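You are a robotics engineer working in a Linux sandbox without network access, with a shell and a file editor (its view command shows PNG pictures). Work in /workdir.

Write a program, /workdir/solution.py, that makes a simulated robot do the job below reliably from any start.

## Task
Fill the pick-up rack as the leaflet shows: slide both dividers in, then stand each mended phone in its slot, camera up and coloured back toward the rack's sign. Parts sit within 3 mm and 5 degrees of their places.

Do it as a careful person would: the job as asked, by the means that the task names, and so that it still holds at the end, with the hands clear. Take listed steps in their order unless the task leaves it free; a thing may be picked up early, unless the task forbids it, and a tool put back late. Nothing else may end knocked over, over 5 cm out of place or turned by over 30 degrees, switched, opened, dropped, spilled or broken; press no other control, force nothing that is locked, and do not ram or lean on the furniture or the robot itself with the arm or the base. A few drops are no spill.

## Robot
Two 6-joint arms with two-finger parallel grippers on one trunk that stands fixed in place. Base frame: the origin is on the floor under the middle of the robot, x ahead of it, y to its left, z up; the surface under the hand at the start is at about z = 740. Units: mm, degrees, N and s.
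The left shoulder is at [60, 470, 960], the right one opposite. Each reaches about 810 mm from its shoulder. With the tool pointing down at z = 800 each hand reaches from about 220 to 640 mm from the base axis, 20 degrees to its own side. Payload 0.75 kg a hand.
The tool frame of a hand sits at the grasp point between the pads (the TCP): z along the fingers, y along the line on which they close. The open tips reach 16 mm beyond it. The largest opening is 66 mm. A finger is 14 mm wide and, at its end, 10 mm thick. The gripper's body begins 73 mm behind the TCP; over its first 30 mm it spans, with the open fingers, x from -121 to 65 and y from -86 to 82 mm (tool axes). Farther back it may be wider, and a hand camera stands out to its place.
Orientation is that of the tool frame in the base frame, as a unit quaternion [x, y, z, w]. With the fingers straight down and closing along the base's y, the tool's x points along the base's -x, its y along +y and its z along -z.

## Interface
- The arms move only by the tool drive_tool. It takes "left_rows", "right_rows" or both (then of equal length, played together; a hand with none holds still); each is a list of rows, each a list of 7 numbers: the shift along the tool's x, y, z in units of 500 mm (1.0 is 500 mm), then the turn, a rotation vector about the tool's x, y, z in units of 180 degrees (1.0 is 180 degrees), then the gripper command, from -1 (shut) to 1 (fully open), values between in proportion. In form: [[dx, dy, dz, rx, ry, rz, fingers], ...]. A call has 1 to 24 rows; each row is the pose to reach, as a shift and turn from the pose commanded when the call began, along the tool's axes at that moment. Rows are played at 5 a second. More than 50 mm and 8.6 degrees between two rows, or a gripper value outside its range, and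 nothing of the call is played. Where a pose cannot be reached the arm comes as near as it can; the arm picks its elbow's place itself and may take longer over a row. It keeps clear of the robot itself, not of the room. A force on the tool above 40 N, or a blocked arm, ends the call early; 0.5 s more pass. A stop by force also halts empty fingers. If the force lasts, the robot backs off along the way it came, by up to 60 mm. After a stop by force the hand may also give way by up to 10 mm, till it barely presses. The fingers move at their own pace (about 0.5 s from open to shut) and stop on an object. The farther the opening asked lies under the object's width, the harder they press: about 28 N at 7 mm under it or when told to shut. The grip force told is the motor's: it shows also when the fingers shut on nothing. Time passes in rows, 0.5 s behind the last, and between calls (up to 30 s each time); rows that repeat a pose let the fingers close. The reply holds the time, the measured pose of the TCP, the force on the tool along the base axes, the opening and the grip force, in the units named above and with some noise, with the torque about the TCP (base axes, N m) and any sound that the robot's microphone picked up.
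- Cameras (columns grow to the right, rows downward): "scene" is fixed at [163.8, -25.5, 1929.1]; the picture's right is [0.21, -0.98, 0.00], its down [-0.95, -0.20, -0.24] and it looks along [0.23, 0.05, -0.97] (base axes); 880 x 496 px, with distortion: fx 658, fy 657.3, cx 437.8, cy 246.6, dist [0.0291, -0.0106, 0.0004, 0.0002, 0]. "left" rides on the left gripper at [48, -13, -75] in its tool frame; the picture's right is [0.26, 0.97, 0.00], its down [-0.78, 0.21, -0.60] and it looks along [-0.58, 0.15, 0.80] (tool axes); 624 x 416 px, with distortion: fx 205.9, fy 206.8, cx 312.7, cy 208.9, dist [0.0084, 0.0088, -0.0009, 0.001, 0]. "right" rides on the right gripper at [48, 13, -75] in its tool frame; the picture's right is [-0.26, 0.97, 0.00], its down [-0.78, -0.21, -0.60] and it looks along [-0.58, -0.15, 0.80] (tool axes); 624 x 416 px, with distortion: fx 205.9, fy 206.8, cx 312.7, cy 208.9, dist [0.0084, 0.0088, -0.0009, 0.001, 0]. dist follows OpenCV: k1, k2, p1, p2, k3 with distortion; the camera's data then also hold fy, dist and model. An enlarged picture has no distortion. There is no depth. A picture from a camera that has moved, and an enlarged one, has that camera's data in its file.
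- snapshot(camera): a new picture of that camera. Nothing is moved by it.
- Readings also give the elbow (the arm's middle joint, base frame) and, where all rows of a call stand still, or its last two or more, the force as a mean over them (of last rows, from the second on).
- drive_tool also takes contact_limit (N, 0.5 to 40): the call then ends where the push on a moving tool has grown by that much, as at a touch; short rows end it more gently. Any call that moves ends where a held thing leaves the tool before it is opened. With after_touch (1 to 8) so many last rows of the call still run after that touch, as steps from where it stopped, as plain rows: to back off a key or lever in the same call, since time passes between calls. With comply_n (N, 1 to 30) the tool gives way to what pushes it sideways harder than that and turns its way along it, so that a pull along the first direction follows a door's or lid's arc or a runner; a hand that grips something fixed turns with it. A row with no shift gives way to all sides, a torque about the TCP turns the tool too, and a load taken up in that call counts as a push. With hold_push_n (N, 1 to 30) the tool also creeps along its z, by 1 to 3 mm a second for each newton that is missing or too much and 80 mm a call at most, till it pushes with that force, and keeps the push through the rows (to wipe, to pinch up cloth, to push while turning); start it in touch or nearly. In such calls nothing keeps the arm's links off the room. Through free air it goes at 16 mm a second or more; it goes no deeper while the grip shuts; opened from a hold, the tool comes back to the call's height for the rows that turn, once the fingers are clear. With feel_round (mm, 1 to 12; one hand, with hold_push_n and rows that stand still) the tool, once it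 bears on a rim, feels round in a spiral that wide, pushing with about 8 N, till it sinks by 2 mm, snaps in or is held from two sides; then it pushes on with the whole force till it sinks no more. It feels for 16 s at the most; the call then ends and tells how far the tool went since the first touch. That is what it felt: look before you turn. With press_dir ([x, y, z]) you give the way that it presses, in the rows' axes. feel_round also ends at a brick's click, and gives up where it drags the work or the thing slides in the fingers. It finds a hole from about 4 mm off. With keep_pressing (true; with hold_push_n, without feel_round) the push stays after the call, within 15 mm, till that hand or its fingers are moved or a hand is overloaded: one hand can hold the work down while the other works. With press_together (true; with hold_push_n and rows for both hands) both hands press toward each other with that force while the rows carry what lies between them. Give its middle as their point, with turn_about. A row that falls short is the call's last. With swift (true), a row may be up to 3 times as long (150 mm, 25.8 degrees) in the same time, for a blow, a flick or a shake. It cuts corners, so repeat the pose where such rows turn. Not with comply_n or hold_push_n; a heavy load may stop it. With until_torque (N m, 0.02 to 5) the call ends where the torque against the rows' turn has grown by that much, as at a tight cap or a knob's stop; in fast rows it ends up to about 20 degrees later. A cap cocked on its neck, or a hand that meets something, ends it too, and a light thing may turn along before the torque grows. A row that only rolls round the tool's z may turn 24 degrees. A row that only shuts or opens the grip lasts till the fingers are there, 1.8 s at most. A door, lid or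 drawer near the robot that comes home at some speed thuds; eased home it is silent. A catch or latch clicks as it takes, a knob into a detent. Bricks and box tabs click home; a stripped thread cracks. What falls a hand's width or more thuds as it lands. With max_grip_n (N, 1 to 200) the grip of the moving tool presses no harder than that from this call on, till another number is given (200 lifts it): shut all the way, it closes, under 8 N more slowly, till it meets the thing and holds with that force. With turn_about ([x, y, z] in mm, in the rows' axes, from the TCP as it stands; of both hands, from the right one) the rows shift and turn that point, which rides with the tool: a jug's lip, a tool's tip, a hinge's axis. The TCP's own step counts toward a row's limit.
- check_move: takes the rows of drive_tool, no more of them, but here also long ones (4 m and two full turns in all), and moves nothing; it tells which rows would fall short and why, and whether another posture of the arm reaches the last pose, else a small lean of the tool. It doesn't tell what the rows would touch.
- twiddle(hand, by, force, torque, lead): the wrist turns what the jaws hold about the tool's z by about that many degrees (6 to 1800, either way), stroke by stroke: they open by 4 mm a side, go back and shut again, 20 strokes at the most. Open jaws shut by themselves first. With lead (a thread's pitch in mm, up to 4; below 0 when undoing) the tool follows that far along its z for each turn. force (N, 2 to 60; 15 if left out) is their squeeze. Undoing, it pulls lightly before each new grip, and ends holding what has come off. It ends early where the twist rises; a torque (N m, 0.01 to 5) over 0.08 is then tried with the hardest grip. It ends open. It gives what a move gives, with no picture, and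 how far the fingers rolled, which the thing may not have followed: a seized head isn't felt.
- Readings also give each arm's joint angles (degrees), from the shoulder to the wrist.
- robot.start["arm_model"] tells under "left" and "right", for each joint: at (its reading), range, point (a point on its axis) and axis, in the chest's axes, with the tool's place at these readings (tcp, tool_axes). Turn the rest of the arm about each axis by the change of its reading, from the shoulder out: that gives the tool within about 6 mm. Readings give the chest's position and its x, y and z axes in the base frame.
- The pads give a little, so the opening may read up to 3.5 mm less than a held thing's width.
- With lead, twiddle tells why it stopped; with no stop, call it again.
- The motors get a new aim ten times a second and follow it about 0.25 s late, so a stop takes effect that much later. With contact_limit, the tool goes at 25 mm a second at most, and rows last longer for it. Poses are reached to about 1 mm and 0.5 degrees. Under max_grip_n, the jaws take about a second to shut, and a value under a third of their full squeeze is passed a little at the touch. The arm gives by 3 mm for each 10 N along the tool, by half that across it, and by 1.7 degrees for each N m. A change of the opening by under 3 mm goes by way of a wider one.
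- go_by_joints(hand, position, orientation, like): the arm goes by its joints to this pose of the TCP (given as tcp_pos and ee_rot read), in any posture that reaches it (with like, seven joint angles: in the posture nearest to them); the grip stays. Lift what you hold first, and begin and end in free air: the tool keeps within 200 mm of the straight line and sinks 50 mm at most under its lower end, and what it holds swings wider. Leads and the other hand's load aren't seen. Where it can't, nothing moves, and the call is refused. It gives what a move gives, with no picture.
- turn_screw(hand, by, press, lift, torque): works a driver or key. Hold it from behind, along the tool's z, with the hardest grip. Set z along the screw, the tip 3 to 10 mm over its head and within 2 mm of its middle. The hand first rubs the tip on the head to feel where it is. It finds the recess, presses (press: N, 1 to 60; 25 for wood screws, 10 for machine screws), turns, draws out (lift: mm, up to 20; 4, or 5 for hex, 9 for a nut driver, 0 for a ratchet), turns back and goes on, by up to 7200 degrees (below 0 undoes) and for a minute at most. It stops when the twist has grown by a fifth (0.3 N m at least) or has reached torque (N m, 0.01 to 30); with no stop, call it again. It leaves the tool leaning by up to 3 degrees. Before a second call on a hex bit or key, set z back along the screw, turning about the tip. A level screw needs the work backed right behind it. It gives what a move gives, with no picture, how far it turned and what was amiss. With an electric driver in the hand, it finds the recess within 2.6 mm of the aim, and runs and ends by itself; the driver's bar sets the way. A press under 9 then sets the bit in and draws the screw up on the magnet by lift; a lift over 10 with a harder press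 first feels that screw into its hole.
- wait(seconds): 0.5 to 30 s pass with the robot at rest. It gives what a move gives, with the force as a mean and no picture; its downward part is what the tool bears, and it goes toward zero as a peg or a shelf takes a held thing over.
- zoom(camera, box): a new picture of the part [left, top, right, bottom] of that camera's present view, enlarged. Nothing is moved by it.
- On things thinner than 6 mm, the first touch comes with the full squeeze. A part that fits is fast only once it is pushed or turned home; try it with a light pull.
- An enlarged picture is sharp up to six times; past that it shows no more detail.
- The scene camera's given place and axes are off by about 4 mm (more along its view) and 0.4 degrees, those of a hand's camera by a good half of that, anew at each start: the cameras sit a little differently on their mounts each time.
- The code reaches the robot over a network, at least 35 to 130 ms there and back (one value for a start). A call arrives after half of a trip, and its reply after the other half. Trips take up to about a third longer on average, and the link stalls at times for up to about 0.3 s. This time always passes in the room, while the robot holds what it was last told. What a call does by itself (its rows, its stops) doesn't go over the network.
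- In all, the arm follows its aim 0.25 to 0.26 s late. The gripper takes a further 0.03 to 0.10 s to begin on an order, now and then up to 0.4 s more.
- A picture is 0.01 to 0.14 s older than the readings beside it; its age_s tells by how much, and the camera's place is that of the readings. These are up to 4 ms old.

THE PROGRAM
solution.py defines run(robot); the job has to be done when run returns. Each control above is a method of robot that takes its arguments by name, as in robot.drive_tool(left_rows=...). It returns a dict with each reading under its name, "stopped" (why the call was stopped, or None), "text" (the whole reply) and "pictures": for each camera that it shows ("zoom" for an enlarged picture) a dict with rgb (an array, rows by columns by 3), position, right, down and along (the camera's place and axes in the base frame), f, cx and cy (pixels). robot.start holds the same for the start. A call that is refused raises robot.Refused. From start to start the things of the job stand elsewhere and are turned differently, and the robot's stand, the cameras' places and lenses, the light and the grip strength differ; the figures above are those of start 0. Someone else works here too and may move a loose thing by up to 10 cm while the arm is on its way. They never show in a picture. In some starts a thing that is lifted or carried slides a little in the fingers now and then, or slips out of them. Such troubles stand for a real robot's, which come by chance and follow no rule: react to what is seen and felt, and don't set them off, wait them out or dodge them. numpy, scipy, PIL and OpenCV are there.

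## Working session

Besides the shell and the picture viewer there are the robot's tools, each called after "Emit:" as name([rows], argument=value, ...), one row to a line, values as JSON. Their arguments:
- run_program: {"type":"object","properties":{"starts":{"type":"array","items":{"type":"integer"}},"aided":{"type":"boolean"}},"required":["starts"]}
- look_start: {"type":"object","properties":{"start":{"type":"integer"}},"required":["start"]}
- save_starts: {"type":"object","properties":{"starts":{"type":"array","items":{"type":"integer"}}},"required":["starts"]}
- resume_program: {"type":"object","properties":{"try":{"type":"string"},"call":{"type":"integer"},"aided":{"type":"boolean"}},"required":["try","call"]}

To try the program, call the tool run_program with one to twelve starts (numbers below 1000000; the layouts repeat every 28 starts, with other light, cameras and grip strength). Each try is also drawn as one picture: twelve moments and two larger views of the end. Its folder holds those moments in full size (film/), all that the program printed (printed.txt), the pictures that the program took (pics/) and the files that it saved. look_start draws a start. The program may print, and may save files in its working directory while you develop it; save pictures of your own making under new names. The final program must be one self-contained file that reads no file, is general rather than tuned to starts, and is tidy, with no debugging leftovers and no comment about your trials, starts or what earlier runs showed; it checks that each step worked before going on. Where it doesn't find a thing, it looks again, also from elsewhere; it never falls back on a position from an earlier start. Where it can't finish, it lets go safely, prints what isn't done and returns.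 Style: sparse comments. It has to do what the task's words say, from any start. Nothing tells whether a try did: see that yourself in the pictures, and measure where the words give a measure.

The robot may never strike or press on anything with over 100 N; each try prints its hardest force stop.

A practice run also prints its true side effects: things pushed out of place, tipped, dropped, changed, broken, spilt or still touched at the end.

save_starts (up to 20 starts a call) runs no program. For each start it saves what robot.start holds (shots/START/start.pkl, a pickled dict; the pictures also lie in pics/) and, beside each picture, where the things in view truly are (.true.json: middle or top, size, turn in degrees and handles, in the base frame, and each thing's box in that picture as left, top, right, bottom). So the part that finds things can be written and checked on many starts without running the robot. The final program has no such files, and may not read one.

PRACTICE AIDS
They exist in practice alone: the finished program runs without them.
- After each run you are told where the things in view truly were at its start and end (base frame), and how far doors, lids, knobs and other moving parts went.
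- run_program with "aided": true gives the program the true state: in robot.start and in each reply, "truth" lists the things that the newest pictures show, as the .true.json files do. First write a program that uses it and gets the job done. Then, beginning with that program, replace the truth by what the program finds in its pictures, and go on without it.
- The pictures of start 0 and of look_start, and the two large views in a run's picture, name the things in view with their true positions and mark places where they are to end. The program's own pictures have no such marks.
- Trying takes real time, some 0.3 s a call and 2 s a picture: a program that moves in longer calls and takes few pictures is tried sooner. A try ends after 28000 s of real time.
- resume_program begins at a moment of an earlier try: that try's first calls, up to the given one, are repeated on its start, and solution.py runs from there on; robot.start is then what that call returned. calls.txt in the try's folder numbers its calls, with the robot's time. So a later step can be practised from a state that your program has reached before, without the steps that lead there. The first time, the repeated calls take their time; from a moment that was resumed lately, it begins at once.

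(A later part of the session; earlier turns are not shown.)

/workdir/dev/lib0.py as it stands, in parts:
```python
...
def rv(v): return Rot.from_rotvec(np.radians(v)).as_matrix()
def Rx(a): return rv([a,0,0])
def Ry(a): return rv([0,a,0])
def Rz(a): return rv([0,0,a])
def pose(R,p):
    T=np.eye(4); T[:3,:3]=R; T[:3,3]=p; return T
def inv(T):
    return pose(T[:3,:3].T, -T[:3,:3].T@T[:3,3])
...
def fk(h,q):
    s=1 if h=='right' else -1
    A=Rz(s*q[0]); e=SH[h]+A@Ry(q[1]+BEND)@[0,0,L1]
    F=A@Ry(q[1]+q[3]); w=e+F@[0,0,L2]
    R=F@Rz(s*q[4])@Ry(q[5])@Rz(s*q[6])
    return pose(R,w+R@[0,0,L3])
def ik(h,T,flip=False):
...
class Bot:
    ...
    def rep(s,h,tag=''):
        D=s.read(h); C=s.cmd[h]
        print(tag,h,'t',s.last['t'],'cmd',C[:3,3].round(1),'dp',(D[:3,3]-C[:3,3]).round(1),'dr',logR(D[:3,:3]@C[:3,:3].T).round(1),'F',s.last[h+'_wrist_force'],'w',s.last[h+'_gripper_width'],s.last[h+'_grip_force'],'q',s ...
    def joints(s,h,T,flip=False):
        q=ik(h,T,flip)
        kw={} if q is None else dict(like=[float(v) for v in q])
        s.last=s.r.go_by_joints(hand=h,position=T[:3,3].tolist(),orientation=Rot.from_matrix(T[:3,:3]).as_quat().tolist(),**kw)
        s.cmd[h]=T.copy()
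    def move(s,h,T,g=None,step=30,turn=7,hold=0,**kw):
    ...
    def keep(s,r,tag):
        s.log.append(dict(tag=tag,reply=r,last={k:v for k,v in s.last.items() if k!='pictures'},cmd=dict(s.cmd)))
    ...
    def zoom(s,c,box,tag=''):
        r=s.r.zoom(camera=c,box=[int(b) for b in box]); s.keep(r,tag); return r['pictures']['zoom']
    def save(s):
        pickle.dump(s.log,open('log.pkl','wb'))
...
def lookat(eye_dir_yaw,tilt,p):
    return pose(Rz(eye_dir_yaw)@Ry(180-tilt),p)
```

```bash
cd /workdir; ls runs/003_start0 runs/003_start0/pics | tr '\n' ' '; head -c 2500 runs/003_start0/printed.txt; cat > dev/mont.py <<'E'
import sys,cv2,numpy as np
def mont(files,out,cols=2,w=880):
    ims=[]
    for f in files:
        im=cv2.imread(f) if isinstance(f,str) else f
        im=cv2.resize(im,(w,int(im.shape[0]*w/im.shape[1])),interpolation=cv2.INTER_AREA)
        if isinstance(f,str): cv2.putText(im,f.split('/')[-1][:-4],(5,16),0,.55,(0,0,255),1)
        ims.append(im)
    h=max(i.shape[0] for i in ims)
    ims=[np.vstack([i,np.zeros((h-i.shape[0],w,3),np.uint8)]) for i in ims]
    while len(ims)%cols: ims.append(np.zeros_like(ims[0]))
    cv2.imwrite(out,np.vstack([np.hstack(ims[i:i+cols]) for i in range(0,len(ims),cols)]))
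if __name__=='__main__':
    mont(sys.argv[3:],'/workdir/pics/m.png',int(sys.argv[1]),int(sys.argv[2]))
E
```

```text
runs/003_start0: calls.txt film film.png log.pkl pics printed.txt solution.py  runs/003_start0/pics: 000_left.json 000_left.png 000_right.json 000_right.png 000_scene.json 000_scene.png 003_zoom.json 003_zoom.png 004_zoom.json 004_zoom.png 007_zoom.json 007_zoom.png 008_right.json 008_right.png 011_zoom.json 011_zoom.png 014_zoom.json 014_zoom.png 016_zoom.json 016_zoom.png 019_zoom.json 019_zoom.png 021_right.json 021_right.png 022_zoom.json 022_zoom.png 024_right.json 024_right.png 025_zoom.json 025_zoom.png 028_right.json 028_right.png 029_zoom.json 029_zoom.png 031_right.json 031_right.png 032_zoom.json 032_zoom.png 034_right.json 034_right.png 035_zoom.json 035_zoom.png 038_right.json 038_right.png 039_zoom.json 039_zoom.png 041_right.json 041_right.png 042_zoom.json 042_zoom.png 044_right.json 044_right.png 045_zoom.json 045_zoom.png left [[-1.00000e+00  0.00000e+00 -2.90000e-02  3.17903e+02]
 [ 1.00000e-03  1.00000e+00 -2.30000e-02  7.25292e+02]
 [ 2.80000e-02 -2.30000e-02 -9.99000e-01  9.94756e+02]
 [ 0.00000e+00  0.00000e+00  0.00000e+00  1.00000e+00]] [[-1.000e+00 -0.000e+00 -2.800e-02  3.173e+02]
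 [ 0.000e+00  1.000e+00 -2.400e-02  7.262e+02]
 [ 2.800e-02 -2.400e-02 -9.990e-01  9.945e+02]
 [ 0.000e+00  0.000e+00  0.000e+00  1.000e+00]] [-44.79236273   3.25330106   0.          98.68276535  -0.15666848
  80.17104957 -44.76277938]
right [[-1.000000e+00 -3.000000e-03 -8.000000e-03  3.210350e+02]
 [-3.000000e-03  1.000000e+00 -7.000000e-03 -1.482470e+02]
 [ 8.000000e-03 -7.000000e-03 -1.000000e+00  1.010653e+03]
 [ 0.000000e+00  0.000000e+00  0.000000e+00  1.000000e+00]] [[-1.0000e+00 -4.0000e-03 -6.0000e-03  3.2130e+02]
 [-4.0000e-03  1.0000e+00 -8.0000e-03 -1.5030e+02]
 [ 6.0000e-03 -8.0000e-03 -1.0000e+00  1.0108e+03]
 [ 0.0000e+00  0.0000e+00  0.0000e+00  1.0000e+00]] [ 5.07519356e+01  1.11017522e+01  0.00000000e+00  8.50870811e+01
 -2.50392497e-02  8.43835770e+01  5.05253278e+01]
t: 0.9
left_tcp_pos: [317.3, 726.2, 994.5]
left_ee_rot: [0.0, 1.0, -0.012, -0.014]
left_wrist_force: [1.0, -0.2, 1.3]
left_torque: [-0.1, 0.21, 0.02]
left_gripper_width: 65.9
left_grip_force: 0.1
left_joint angles: [-44.6, 3.2, 0.0, 98.7, -0.2, 80.2, -44.6]
left_elbow: [115.3, 522.3, 1258.5]
right_tcp_pos: [319.0, -150.0, 1022.6]
right_ee_rot: [-0.002, 1.0, -0.01, -0.009]
right_wrist_force: [-3.1, -3.7, -7.9]
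right_torque: [0.17, -0.28, -0.04]
right_gripper_width: 66.2
right_grip_force: 0.1
right_joint angles: [50.9, 11.4, 0.0, 82.4, 0.1, 87.6, 50.7]
right_elbow: [134.2, -381.9, 1241.3]
right joints allow a turn about the tool's z of: [120.0, -220.0]
chest position: [0.2, -0.1, 960.1]
chest axes: [[1.0, 0.0, 0.0], [0.0, 1.0, 0.0], [0.0, 0.0, 1.0]]
[]
 right t 0.9 cmd [ 321.3 -150.3 1030.8] dp [-2.3  0.3 -8.2] dr [-0.7  0.7 -0. ] F [-3.1, -3.7, -7.9] w 66.2 0.1 q [50.9, 11.4, 0.0, 82.4, 0.1, 87.6, 50.7] None
t: 3.8
left_tcp_pos: [317.2, 726.3, 994.4]
left_ee_rot: [0.0, 1.0, -0.012, -0.014]
left_wrist_force: [0.9, 0.5, 1.4]
left_torque: [-0.08, 0.2, 0.01]
left_gripper_width: 65.9
left_grip_force: 0.1
left_joint angles: [-44.7, 3.2, 0.0, 98.7, -0.2, 80.2, -44.6]
left_elbow: [115.3, 522.3, 1258.5]
right_tcp_pos: [377.5, 60.4, 1141.6]
right_ee_rot: [0.505, -0.504, -0.499, -0.492]
right_wrist_force: [-9.5, -10.1, 0.2]
right_torque: [0.02, -0.05, 0.4]
right_gripper_width: 66.2
right_grip_force: 0.0
right_joint a
```

```bash
cd /workdir/runs/003_start0/pics; python3 /workdir/dev/mont.py 2 880 003_zoom.png 004_zoom.png 007_zoom.png 011_zoom.png 014_zoom.png 016_zoom.png
```

```text
(no output)
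```

View /workdir/pics/m.png

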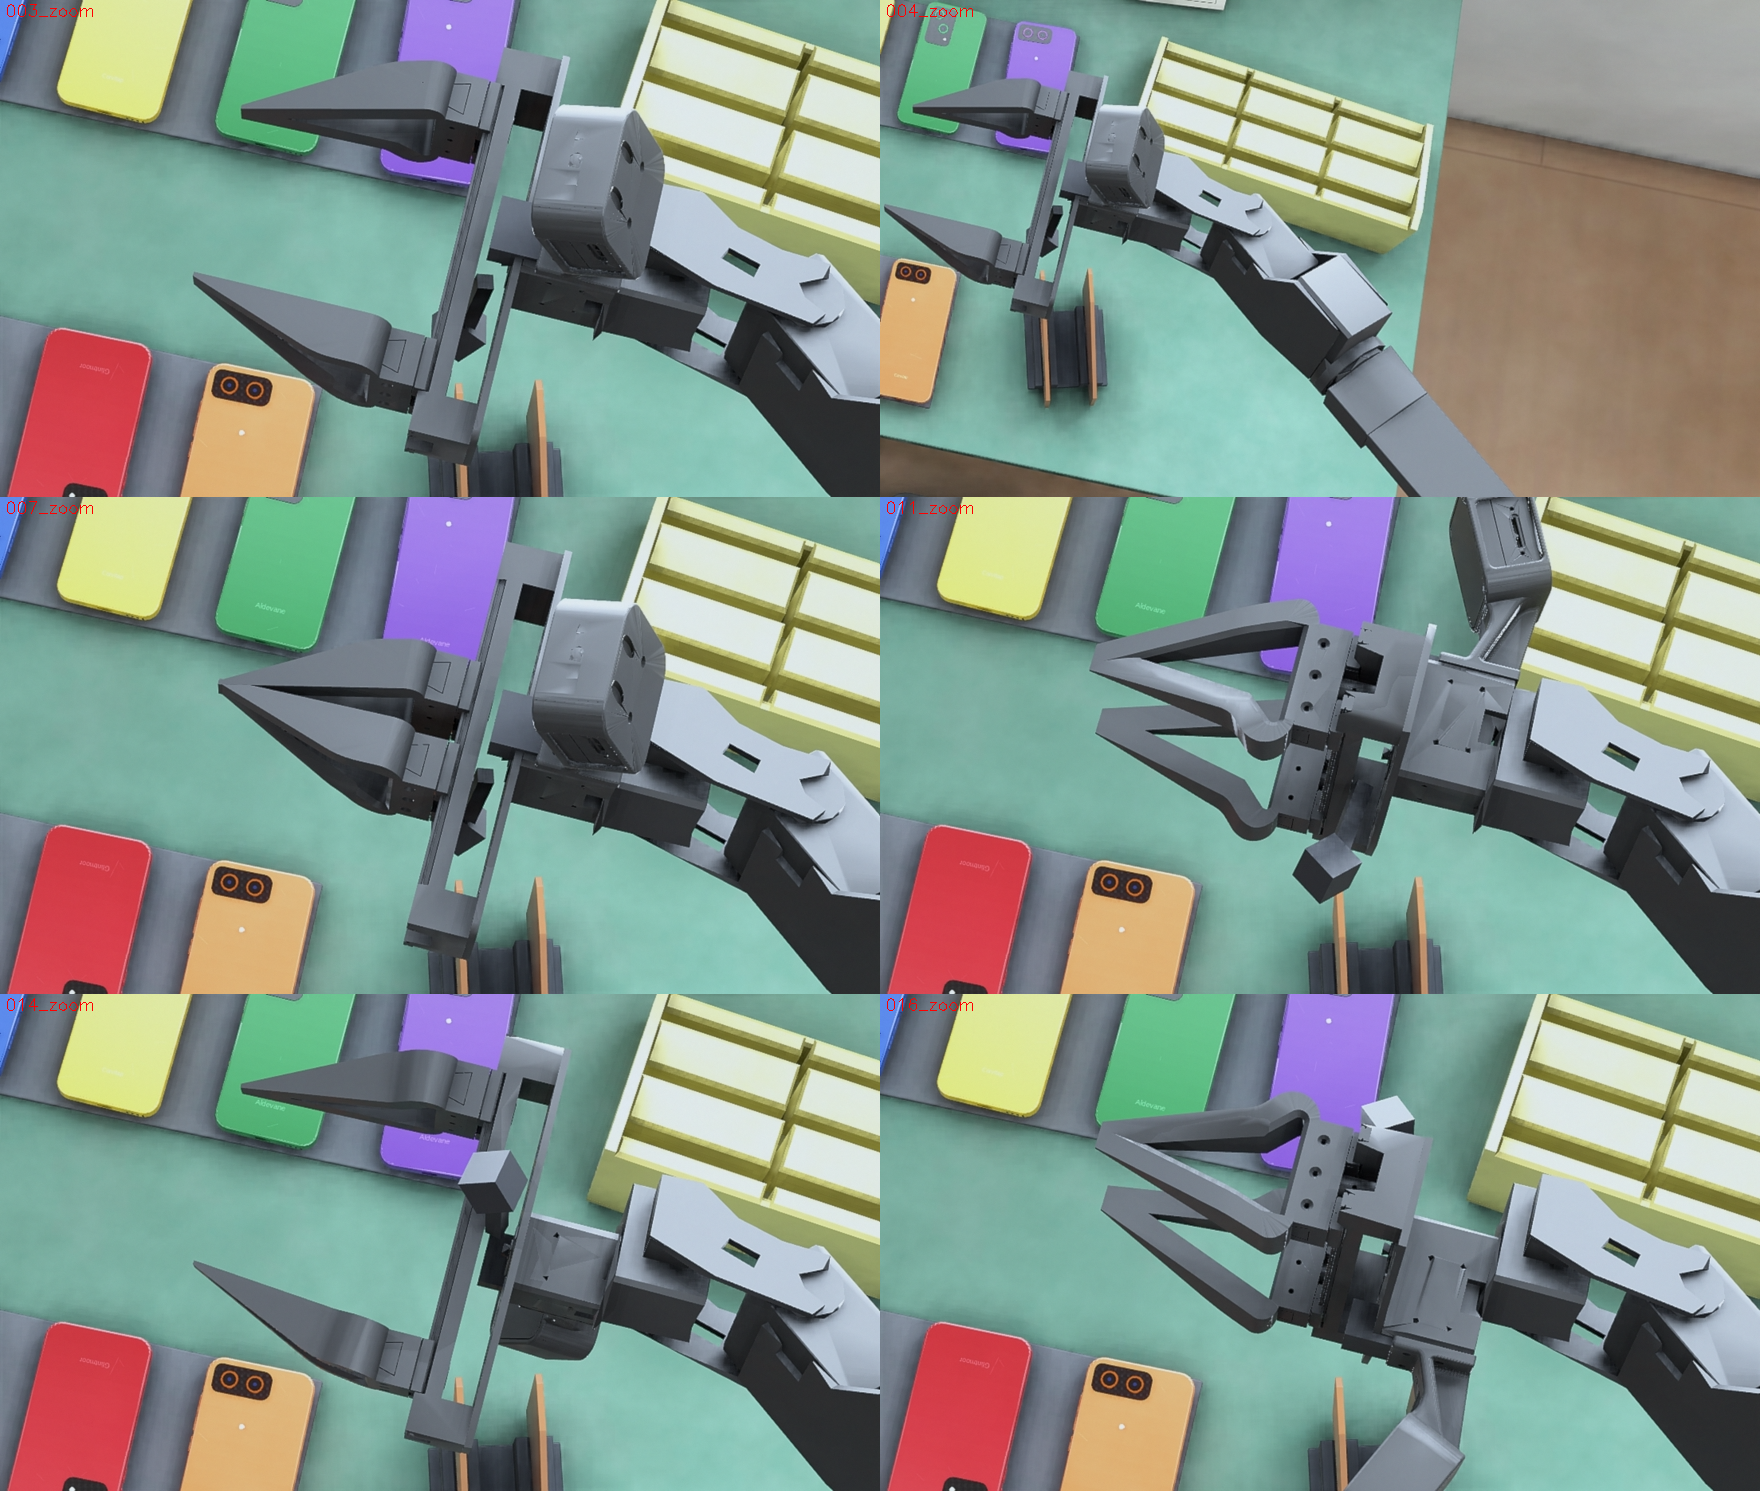

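```bash
cd /workdir/runs/003_start0/pics; python3 /workdir/dev/mont.py 3 624 021_right.png 024_right.png 028_right.png 031_right.png 034_right.png 038_right.png 041_right.png 044_right.png 008_right.png
```

```text
(no output)
```

View /workdir/pics/m.png

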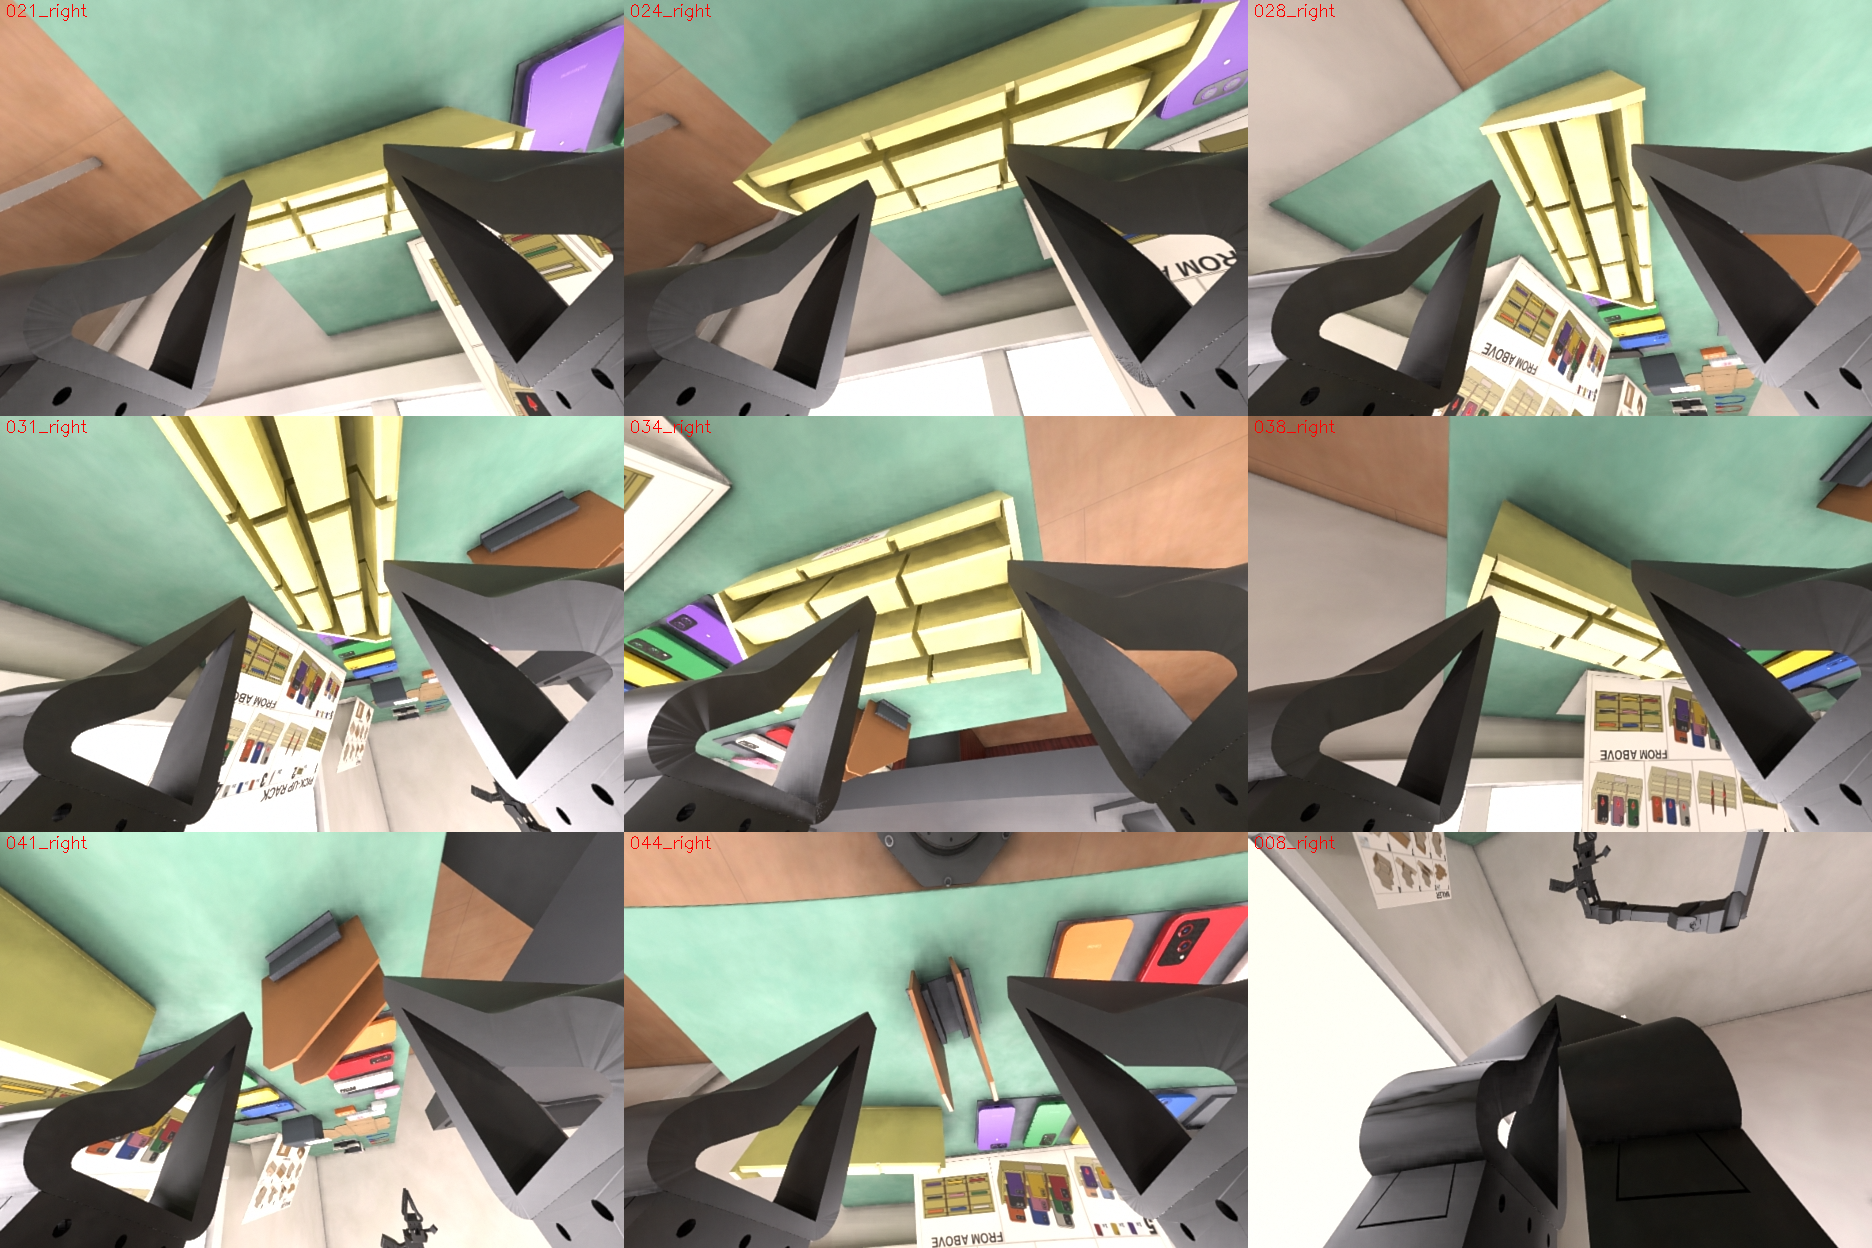

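View /workdir/runs/003_start0/pics/019_zoom.png

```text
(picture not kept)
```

```bash
cd /workdir/runs/003_start0/pics; python3 /workdir/dev/mont.py 2 880 029_zoom.png 032_zoom.png 035_zoom.png 025_zoom.png 042_zoom.png 045_zoom.png; cat 029_zoom.json; python3 -c "
import cv2;print(cv2.imread('029_zoom.png').shape)"
```

```text
{"position": [538.7, -375.3, 969.7], "right": [-0.927, 0.375, 0.0123], "down": [0.3105, 0.7484, 0.5861], "along": [0.2106, 0.5471, -0.8102], "f": 399.7, "cx": 314.0, "cy": 322.7, "age_s": 0.04}(414, 624, 3)
```

View /workdir/pics/m.png

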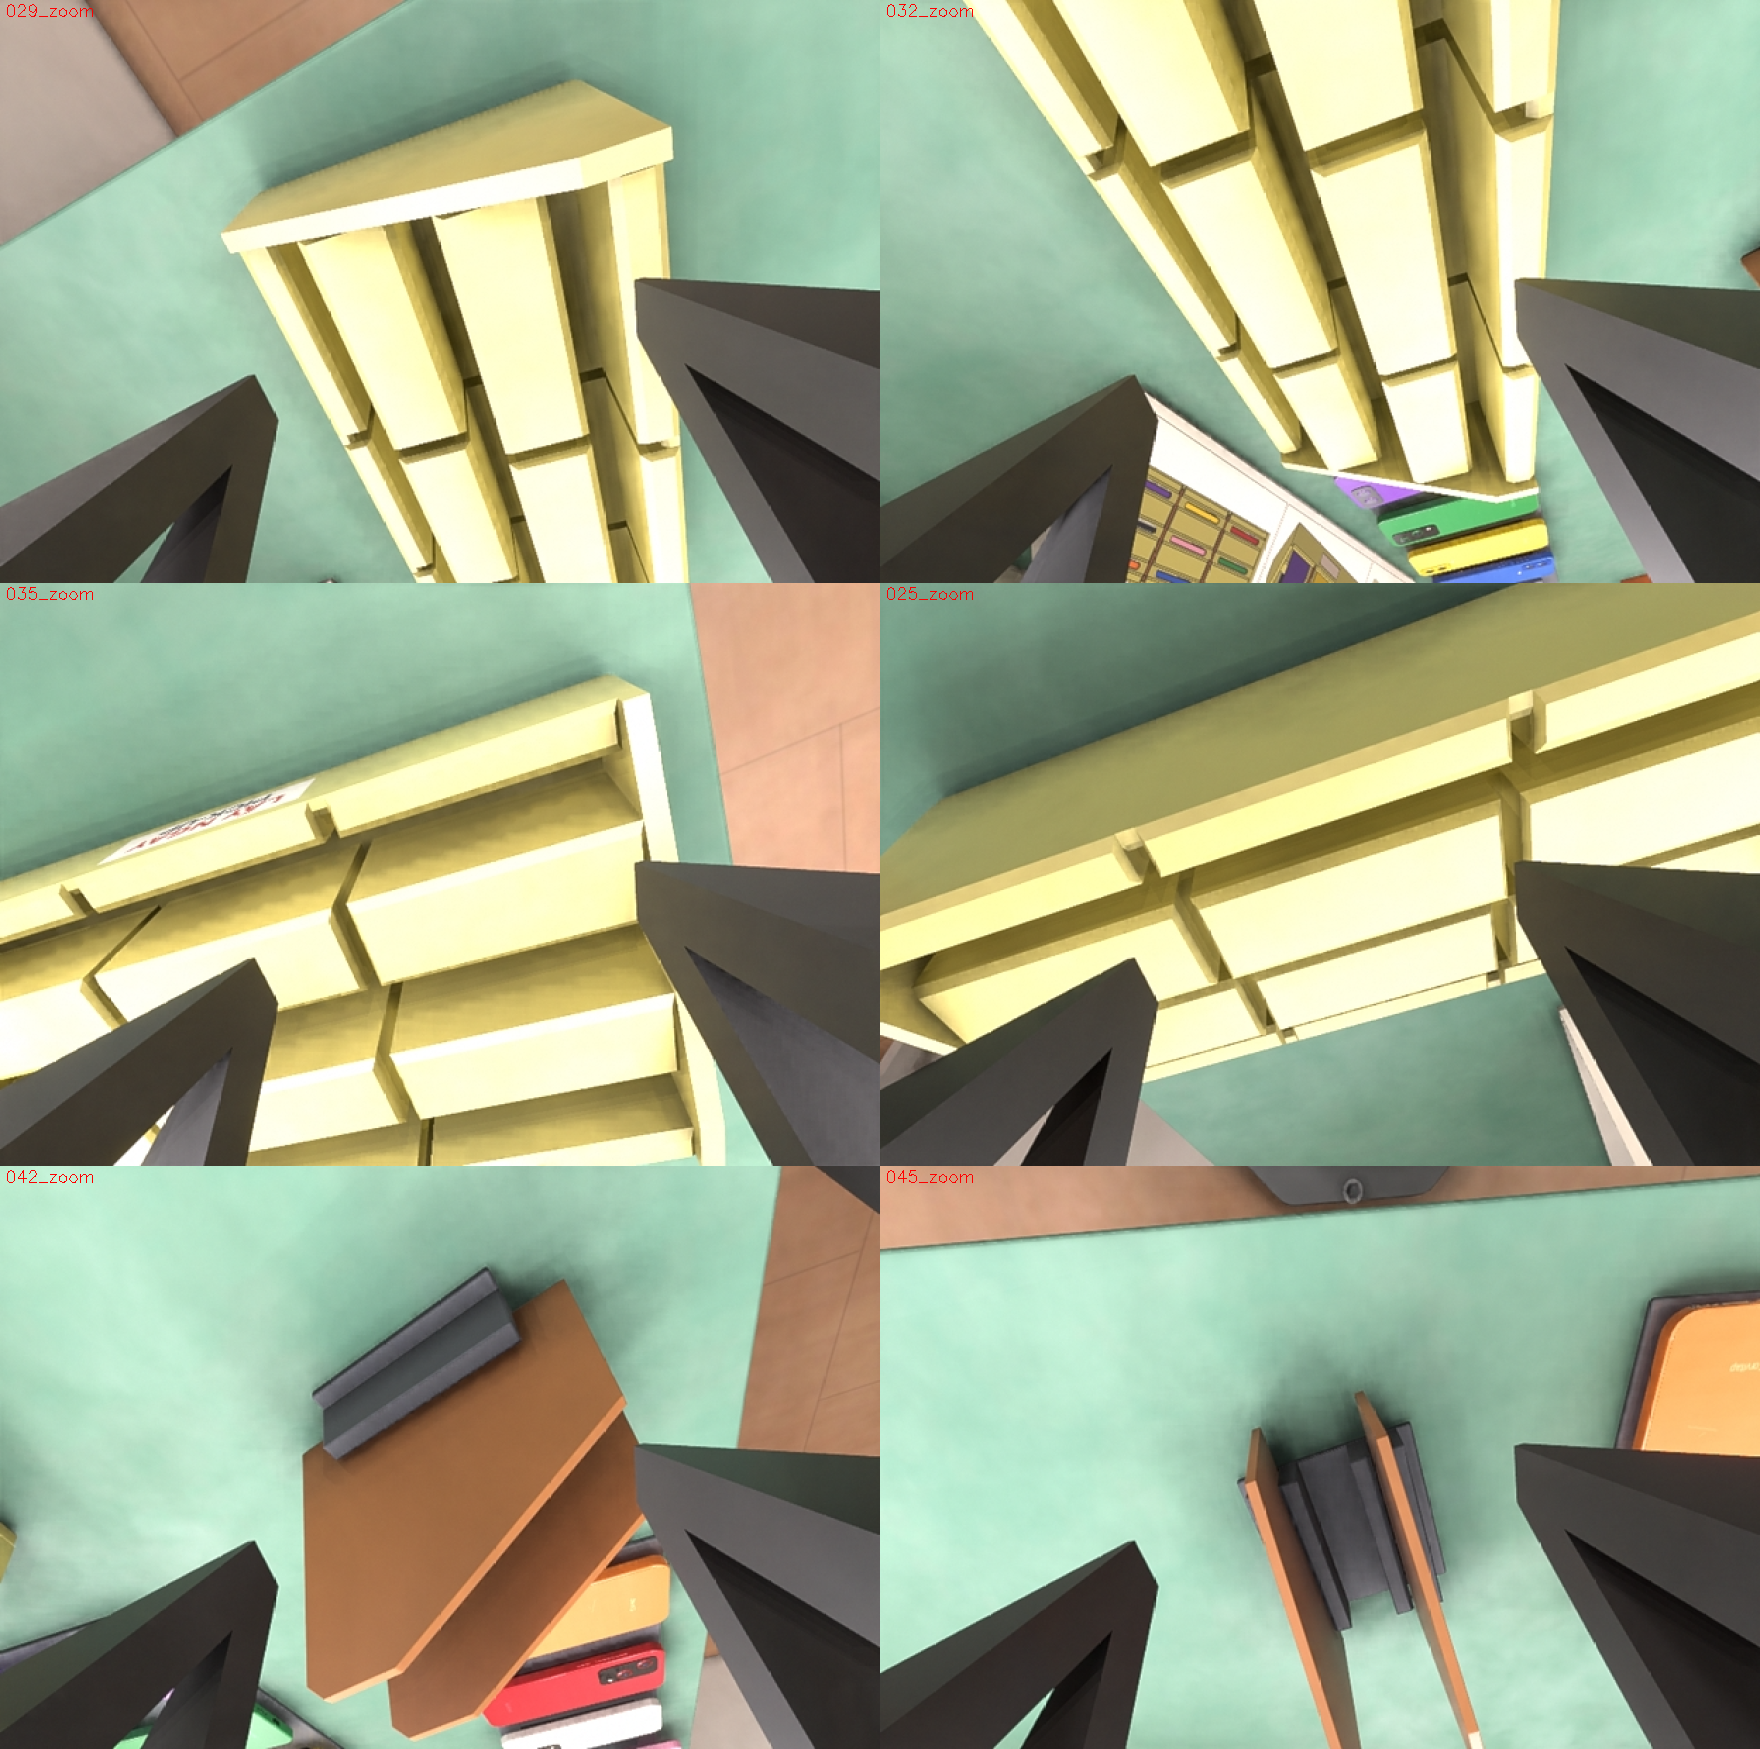

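```bash
cd /workdir/dev; cat > ba0.py <<'E'
from lib0 import *
import json
from scipy.optimize import least_squares
D='/workdir/runs/003_start0/pics/'
def cam(n):
    p=json.load(open(D+n+'.json')); return {k:np.array(v) if isinstance(v,list) else v for k,v in p.items()}
P0=dict(hf=50,yk=40,t=6,xd=42,wd=7,y0=-46,y1a=-29,y1b=-6,y2a=6,y2b=29,y3=46,z0=35,z1=50,z2=65,z3=80,W=57.6)
k=624/880
obs={
'029_zoom':(k,(0,0),[("-129,-W,hf",222,234),("t-129,-W,hf",231,252),("-129,yk,97",578,158),("t-129,yk,97",583,188),("-129,W,97",671,127),("t-129,W,97",673,158),("-129,W,0",577,80),("-129,-W,0",263,190),
  ("-xd-wd/2,y1a,z1",396,449),("-xd-wd/2,y1b,z1",461,434),("-xd+wd/2,y1a,z1",404,463),("-xd+wd/2,y1b,z1",462,451),("-xd-wd/2,y2a,z2",513,456),("-xd-wd/2,y2b,z2",585,440),("-xd+wd/2,y2a,z2",518,469),("-xd+wd/2,y2b,z2",583,459),("-xd-wd/2,y3,z3",642,444),("-xd+wd/2,y3,z3",651,458),("-xd-wd/2,y0,z0",363,432)]),
'032_zoom':(k,(880,0),[("-xd-wd/2,y1a,z1",1153,165),("-xd-wd/2,y1b,z1",1240,134),("-xd+wd/2,y1a,z1",1167,186),("-xd+wd/2,y1b,z1",1248,158),("-xd-wd/2,y2a,z2",1310,150),("-xd-wd/2,y2b,z2",1414,114),("-xd+wd/2,y2a,z2",1319,177),("-xd+wd/2,y2b,z2",1418,142),("-xd-wd/2,y3,z3",1498,110),("-xd+wd/2,y3,z3",1503,137),
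  ("xd-wd/2,y1a,z1",1280,370),("xd-wd/2,y1b,z1",1334,352),("xd-wd/2,y2a,z2",1381,374),("xd-wd/2,y2b,z2",1452,354),("129,yk,97",1502,501),("129,W,97",1538,492),("129,-W,hf",1283,467)]),
'035_zoom':(k,(0,583),[("-129,-W,hf",649,693),("t-129,-W,hf",624,700),("-129,-W,0",611,675),("-xd-wd/2,y1a,z1",350,912),("-xd-wd/2,y1b,z1",387,985),("-xd+wd/2,y1a,z1",333,917),("-xd+wd/2,y1b,z1",361,989),("-xd-wd/2,y2a,z2",395,1064),("-xd+wd/2,y2a,z2",375,1068),("-xd-wd/2,y2b,z2",426,1118),("-xd+wd/2,y2b,z2",403,1121),("xd-wd/2,y1a,z1",98,986),("-xd-wd/2,y0,z0",340,834),("-xd+wd/2,y0,z0",318,839),("xd-wd/2,y0,z0",98,911),("t-129,y1a,z1",642,829),("t-129,y2a,z2",675,1003)]),
'019_zoom':(1,(0,0),[("129,-W,hf",114,0),("129-t,-W,hf",130,4),("129,W,97",30,252),("129-t,W,97",45,257),("129,W,0",2,330),("-129,-W,hf",814,229),("t-129,-W,hf",797,225),("-129,yk,97",785,450),
  ("xd-wd/2,y1a,z1",347,133),("xd-wd/2,y1b,z1",326,194),("-xd+wd/2,y1a,z1",553,201),("-xd+wd/2,y1b,z1",535,263),("xd-wd/2,y2a,z2",323,219),("xd-wd/2,y2b,z2",302,281),("-xd+wd/2,y2a,z2",536,290),("-xd+wd/2,y2b,z2",517,352),("xd-wd/2,y3,z3",295,316),("-xd+wd/2,y3,z3",511,388),("xd-wd/2,y0,z0",350,106),("-xd+wd/2,y0,z0",553,174),("xd+wd/2,y1a,z1",325,126),("xd+wd/2,y2a,z2",301,212)]),
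}
RK=pose(Rz(83),[576,-218,740])
def camT(p): return pose(np.c_[p['right'],p['down'],p['along']],p['position'])
names=list(P0)
def res(x):
    P=dict(zip(names,x)); r=[]
    for i,(n,(s,o,L)) in enumerate(obs.items()):
        p=cam(n); d=x[len(names)+6*i:][:6]
        C=camT(p); C=pose(rv(d[:3])@C[:3,:3],C[:3,3]+d[3:])
        M=inv(C)@RK
        for e,u,v in L:
            X=M[:3,:3]@eval(e,P)+M[:3,3]
            r+=[p['cx']+p['f']*X[0]/X[2]-(u-o[0])*s,p['cy']+p['f']*X[1]/X[2]-(v-o[1])*s]
        r+=list(d*( [2,2,2,.2,.2,.2] if '019' in n else .01))
    return np.array(r)
x=np.r_[list(P0.values()),np.zeros(6*len(obs))]
s=least_squares(res,x,loss='soft_l1')
print({n:round(v,1) for n,v in zip(names,s.x.tolist())}); print(s.x[len(names):].reshape(-1,6).round(1)); print(np.abs(s.fun).mean(),np.abs(s.fun).max())
E
python3 ba0.py
```

```text
{'hf': 49.5, 'yk': 40.0, 't': 5.8, 'xd': 41.5, 'wd': 6.8, 'y0': -48.5, 'y1a': -31.8, 'y1b': -8.1, 'y2a': 8.2, 'y2b': 31.6, 'y3': 47.6, 'z0': 45.6, 'z1': 62.9, 'z2': 81.1, 'z3': 90.1, 'W': 58.1}
[[ 2.2 -1.5 -2.3 -2.5  0.9 -6.1]
 [ 2.9 -0.2 -3.1 -1.1 -0.2 -3.2]
 [ 2.5 -1.1 -2.3 -3.9 -4.2 -3.7]
 [-0.4  0.2  0.5  0.9 -2.5  7.2]]
0.8596441211070509 5.879731852902296
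```

```bash
cd /workdir/dev; cat > e2.py <<'E'
def run(robot):
    b=Bot(robot); t0=time.time(); rng=np.random.default_rng(0)
    h='right'
    def rec(tag): b.keep(None,tag)
    for pi,T in enumerate([lookat(30,0,[480,-250,950]),lookat(60,35,[330,-180,1000])]):
        b.joints(h,T); q0=ik(h,T); rec('start')
        for j in (0,1,3,4,5,6):
            for d in [2,2.3,2.6,2.3,2.0,1.7,1.4,1.1,.8,.5,0,-2,-1.7,-1.4,-1.1,-.8,-.5,0]:
                q=q0.copy(); q[j]+=d
                b.move(h,fk(h,q),step=45); rec(f'j {pi} {j} {d}')
        for k in range(3):
            b.last=robot.wait(seconds=1); rec('wait')
    print('real',time.time()-t0)
    # reach
    b.joints(h,lookat(0,0,[500,-470,950]))
    for x in (600,620,630,640,645,650,655,660,640,600):
        b.move(h,lookat(0,0,[x,-470,850]),step=15); b.rep(h,'reach'); rec('reach')
        if b.last['stopped']: print(b.last['text']); b.joints(h,lookat(0,0,[600,-470,850]))
    b.joints(h,lookat(0,0,[500,-470,950]))
    n=0
    while n<30:
        yaw=rng.uniform(-140,170); tilt=rng.uniform(-25,35); R=Rz(yaw)@Ry(180-tilt)@Rx(rng.uniform(-25,25))
        look=R@np.array([-.15,0,1])
        aim=np.array([576,-218,810])+rng.uniform(-1,1,3)*[30,70,0]
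        T=pose(R,aim-look*rng.uniform(110,200))
        q=ik(h,T)
        if q is None or q[3]<42 or q[5]>120 or q[5]<15 or abs(q[6])>170 or T[2,3]<900 or T[0,3]>620: continue
        if (T[:3,3]+R@[-121,0,-90])[0]>690: continue
        try: b.joints(h,T)
        except robot.Refused as e: print('refused',e); continue
        b.rep(h,f'v{n}'); b.zoom(h,[110,10,514,280],f'v{n}'); n+=1
    print('real',time.time()-t0)
    b.save()
E
cat lib0.py e2.py > ../solution.py
```

```text
(no output)
```

Emit:
run_program(starts=[0])

```text
start 0: the program ran to its end; ended at 276 s after 296 calls; force stops 0; side effects: none; picture: runs/004_start0/film.png
truly, at the start (base frame, mm): pick-up rack middle [576.0, -218.0, 788.0], turned 83.0 degrees; rack divider middle [350.0, -47.0, 796.0], turned -76.0 degrees; rack divider middle [360.0, -85.0, 796.0], turned -76.0 degrees; white mended phone middle [344.0, 251.0, 755.0], turned -89.0 degrees; blue mended phone middle [592.0, 277.0, 755.0], turned 87.0 degrees; orange mended phone middle [341.0, 71.0, 755.0], turned -90.0 degrees; green mended phone middle [591.0, 97.0, 755.0], turned -92.0 degrees; pink mended phone middle [295.0, 369.0, 754.0], turned 180.0 degrees; black mended phone middle [679.0, 368.0, 751.0], turned -83.0 degrees; red mended phone middle [342.0, 161.0, 755.0], turned 90.0 degrees; yellow mended phone middle [592.0, 187.0, 755.0], turned -92.0 degrees; purple mended phone middle [591.0, 7.0, 755.0], turned -88.0 degrees; mailer right front ear middle [317.0, 755.0, 741.0], turned to -0.0 degrees (shut 90.0, open 0.0); mailer right wall top middle [405.0, 708.0, 741.0], turned to 0.0 degrees (shut 90.0, open 0.0); mailer right outer wall middle [405.0, 744.0, 741.0], turned to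 -0.0 degrees (shut 90.0, open 0.0); mailer right inner wall middle [405.0, 673.0, 741.0], turned to 0.0 degrees (shut 90.0, open 0.0)
truly, at the end (base frame, mm): pick-up rack middle [576.0, -218.0, 788.0], turned 83.0 degrees; rack divider middle [350.0, -47.0, 796.0], turned -76.0 degrees; rack divider middle [360.0, -85.0, 796.0], turned -76.0 degrees; white mended phone middle [344.0, 251.0, 755.0], turned -89.0 degrees; blue mended phone middle [592.0, 277.0, 755.0], turned 87.0 degrees; orange mended phone middle [341.0, 71.0, 755.0], turned -90.0 degrees; green mended phone middle [591.0, 97.0, 755.0], turned -92.0 degrees; pink mended phone middle [295.0, 369.0, 754.0], turned 180.0 degrees; black mended phone middle [679.0, 368.0, 751.0], turned -83.0 degrees; red mended phone middle [342.0, 161.0, 755.0], turned 90.0 degrees; yellow mended phone middle [592.0, 187.0, 755.0], turned -92.0 degrees; purple mended phone middle [591.0, 7.0, 755.0], turned -88.0 degrees; divider stand middle [355.0, -68.0, 752.0], turned -76.0 degrees; mailer right front ear middle [317.0, 755.0, 741.0], turned to -0.0 degrees (shut 90.0, open 0.0); mailer right wall top middle [405.0, 708.0, 741.0], turned to 0.0 degrees (shut 90.0, open 0.0); mailer right outer wall middle [405.0, 744.0, 741.0], turned to -0.0 degrees (shut 90.0, open 0.0)
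truly, parts that move: mailer right front ear turns from 90 (shut) to 0 (open) degrees: -0 at the start, -0 to -0 on the way, -0 at the end; mailer right wall top turns from 90 (shut) to 0 (open) degrees: 0 at the start, 0 to 0 on the way, 0 at the end; mailer right outer wall turns from 90 (shut) to 0 (open) degrees: -0 at the start, -0 to -0 on the way, -0 at the end; mailer right inner wall turns from 90 (shut) to 0 (open) degrees: 0 at the start, 0 to 0 on the way, 0 at the end
 -2.5 -0.7] dr [-0.4  1.   0.4] F [-16.2, -18.1, -2.5] w 66.2 0.1 q [46.5, 37.7, 0.0, 64.4, -28.6, 74.4, 40.5] None
v16 right t 237.8 cmd [ 533.4 -244.2  982.6] dp [  2.5   1.  -16. ] dr [-1.5  2.5 -0.2] F [21.8, 9.6, 2.5] w 66.2 0.1 q [21.4, 24.4, 0.0, 76.0, 12.0, 64.8, 24.9] None
v17 right t 240.3 cmd [ 528.9 -263.5  949.5] dp [  1.1  -0.7 -13.6] dr [-0.7  2.3 -0.5] F [9.6, 4.5, -2.8] w 66.2 0.0 q [29.3, 24.1, 0.0, 82.6, -16.9, 60.5, -104.1] None
v18 right t 243.8 cmd [ 451.6 -250.   950.9] dp [ 3.2 -0.7 -9.1] dr [-1.2  1.7 -0.1] F [13.3, 11.0, -2.3] w 66.2 0.0 q [40.4, 9.8, 0.0, 107.3, -36.6, 47.8, 95.0] None
v19 right t 247.4 cmd [ 561.5 -267.9  984.4] dp [-0.1  0.5  0.2] dr [-0.5  0.8 -0. ] F [-21.6, -9.3, -6.7] w 66.2 0.1 q [26.1, 30.0, 0.0, 62.7, -11.7, 76.5, -119.3] None
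v20 right t 251.5 cmd [ 548.2 -192.   956.6] dp [ 0.1 -0.2  2.2] dr [-0.6  0.3  0.5] F [-3.8, -1.5, 3.1] w 66.2 0.2 q [23.4, 32.1, 0.0, 65.7, 19.3, 67.6, 134.4] None
v21 right t 255.0 cmd [ 492.7 -258.8  922.6] dp [ -0.9  -0.4 -12.8] dr [-0.9  2.5 -0. ] F [16.2, 7.3, -3.7] w 66.2 0.1 q [20.9, 13.7, 0.0, 107.6, 24.0, 32.2, -66.1] None
v22 right t 258.1 cmd [477.2 -92.8 970.1] dp [-0.6 -0.2 -1.3] dr [-0.5  0.8  0.2] F [-15.7, -21.6, -5.4] w 66.2 0.1 q [51.6, 37.8, 0.0, 55.5, -28.3, 80.4, 108.7] None
v23 right t 259.9 cmd [ 493.5 -189.   910.8] dp [ -0.6   0.5 -15. ] dr [-1.4  2.1 -0.4] F [13.7, 12.5, -4.5] w 66.2 0.1 q [39.7, 20.6, 0.0, 101.8, -35.3, 31.7, 32.9] None
v24 right t 262.1 cmd [ 566.6 -300.5  978.7] dp [ 0.7  0.  -1.4] dr [-0.6  0.5 -0.2] F [-28.9, -8.1, -7.5] w 66.2 0.0 q [16.3, 39.1, 0.0, 46.7, 5.9, 94.6, -70.4] None
v25 right t 264.0 cmd [ 562.  -209.   937.4] dp [ 2.5 -1.9 -1.9] dr [-0.8  1.  -0.5] F [10.6, 4.6, 4.6] w 66.2 0.1 q [22.3, 39.2, 0.0, 56.3, 14.2, 76.0, -145.0] None
v26 right t 267.2 cmd [ 459.2 -168.3  960. ] dp [  1.5  -1.2 -13.7] dr [-1.7  1.9 -0. ] F [15.5, 14.8, -1.0] w 66.2 0.0 q [43.5, 19.4, 0.0, 89.1, -20.4, 55.8, 34.3] None
v27 right t 268.9 cmd [ 544.4 -204.9  957.2] dp [-1.3 -1.7 -1.1] dr [-0.5  0.8  0.4] F [-20.8, -13.1, -5.3] w 66.2 0.0 q [34.4, 35.5, 0.0, 58.8, -16.2, 78.1, 102.8] None
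v28 right t 272.1 cmd [ 537.7 -373.3  931.5] dp [  1.2  -0.3 -14.6] dr [-0.2  2.9  0.1] F [22.2, -0.1, -2.6] w 66.2 0.1 q [-1.2, 29.5, 0.0, 81.4, 33.9, 73.7, -70.6] None
v29 right t 275.6 cmd [ 509.3 -152.   920.7] dp [-1.3 -2.  -2.1] dr [-0.6  1.2  0.2] F [-13.6, -13.7, -0.8] w 66.2 0.1 q [46.4, 41.1, 0.0, 60.3, -33.1, 79.8, 135.9] None
real 221.8439953327179
```

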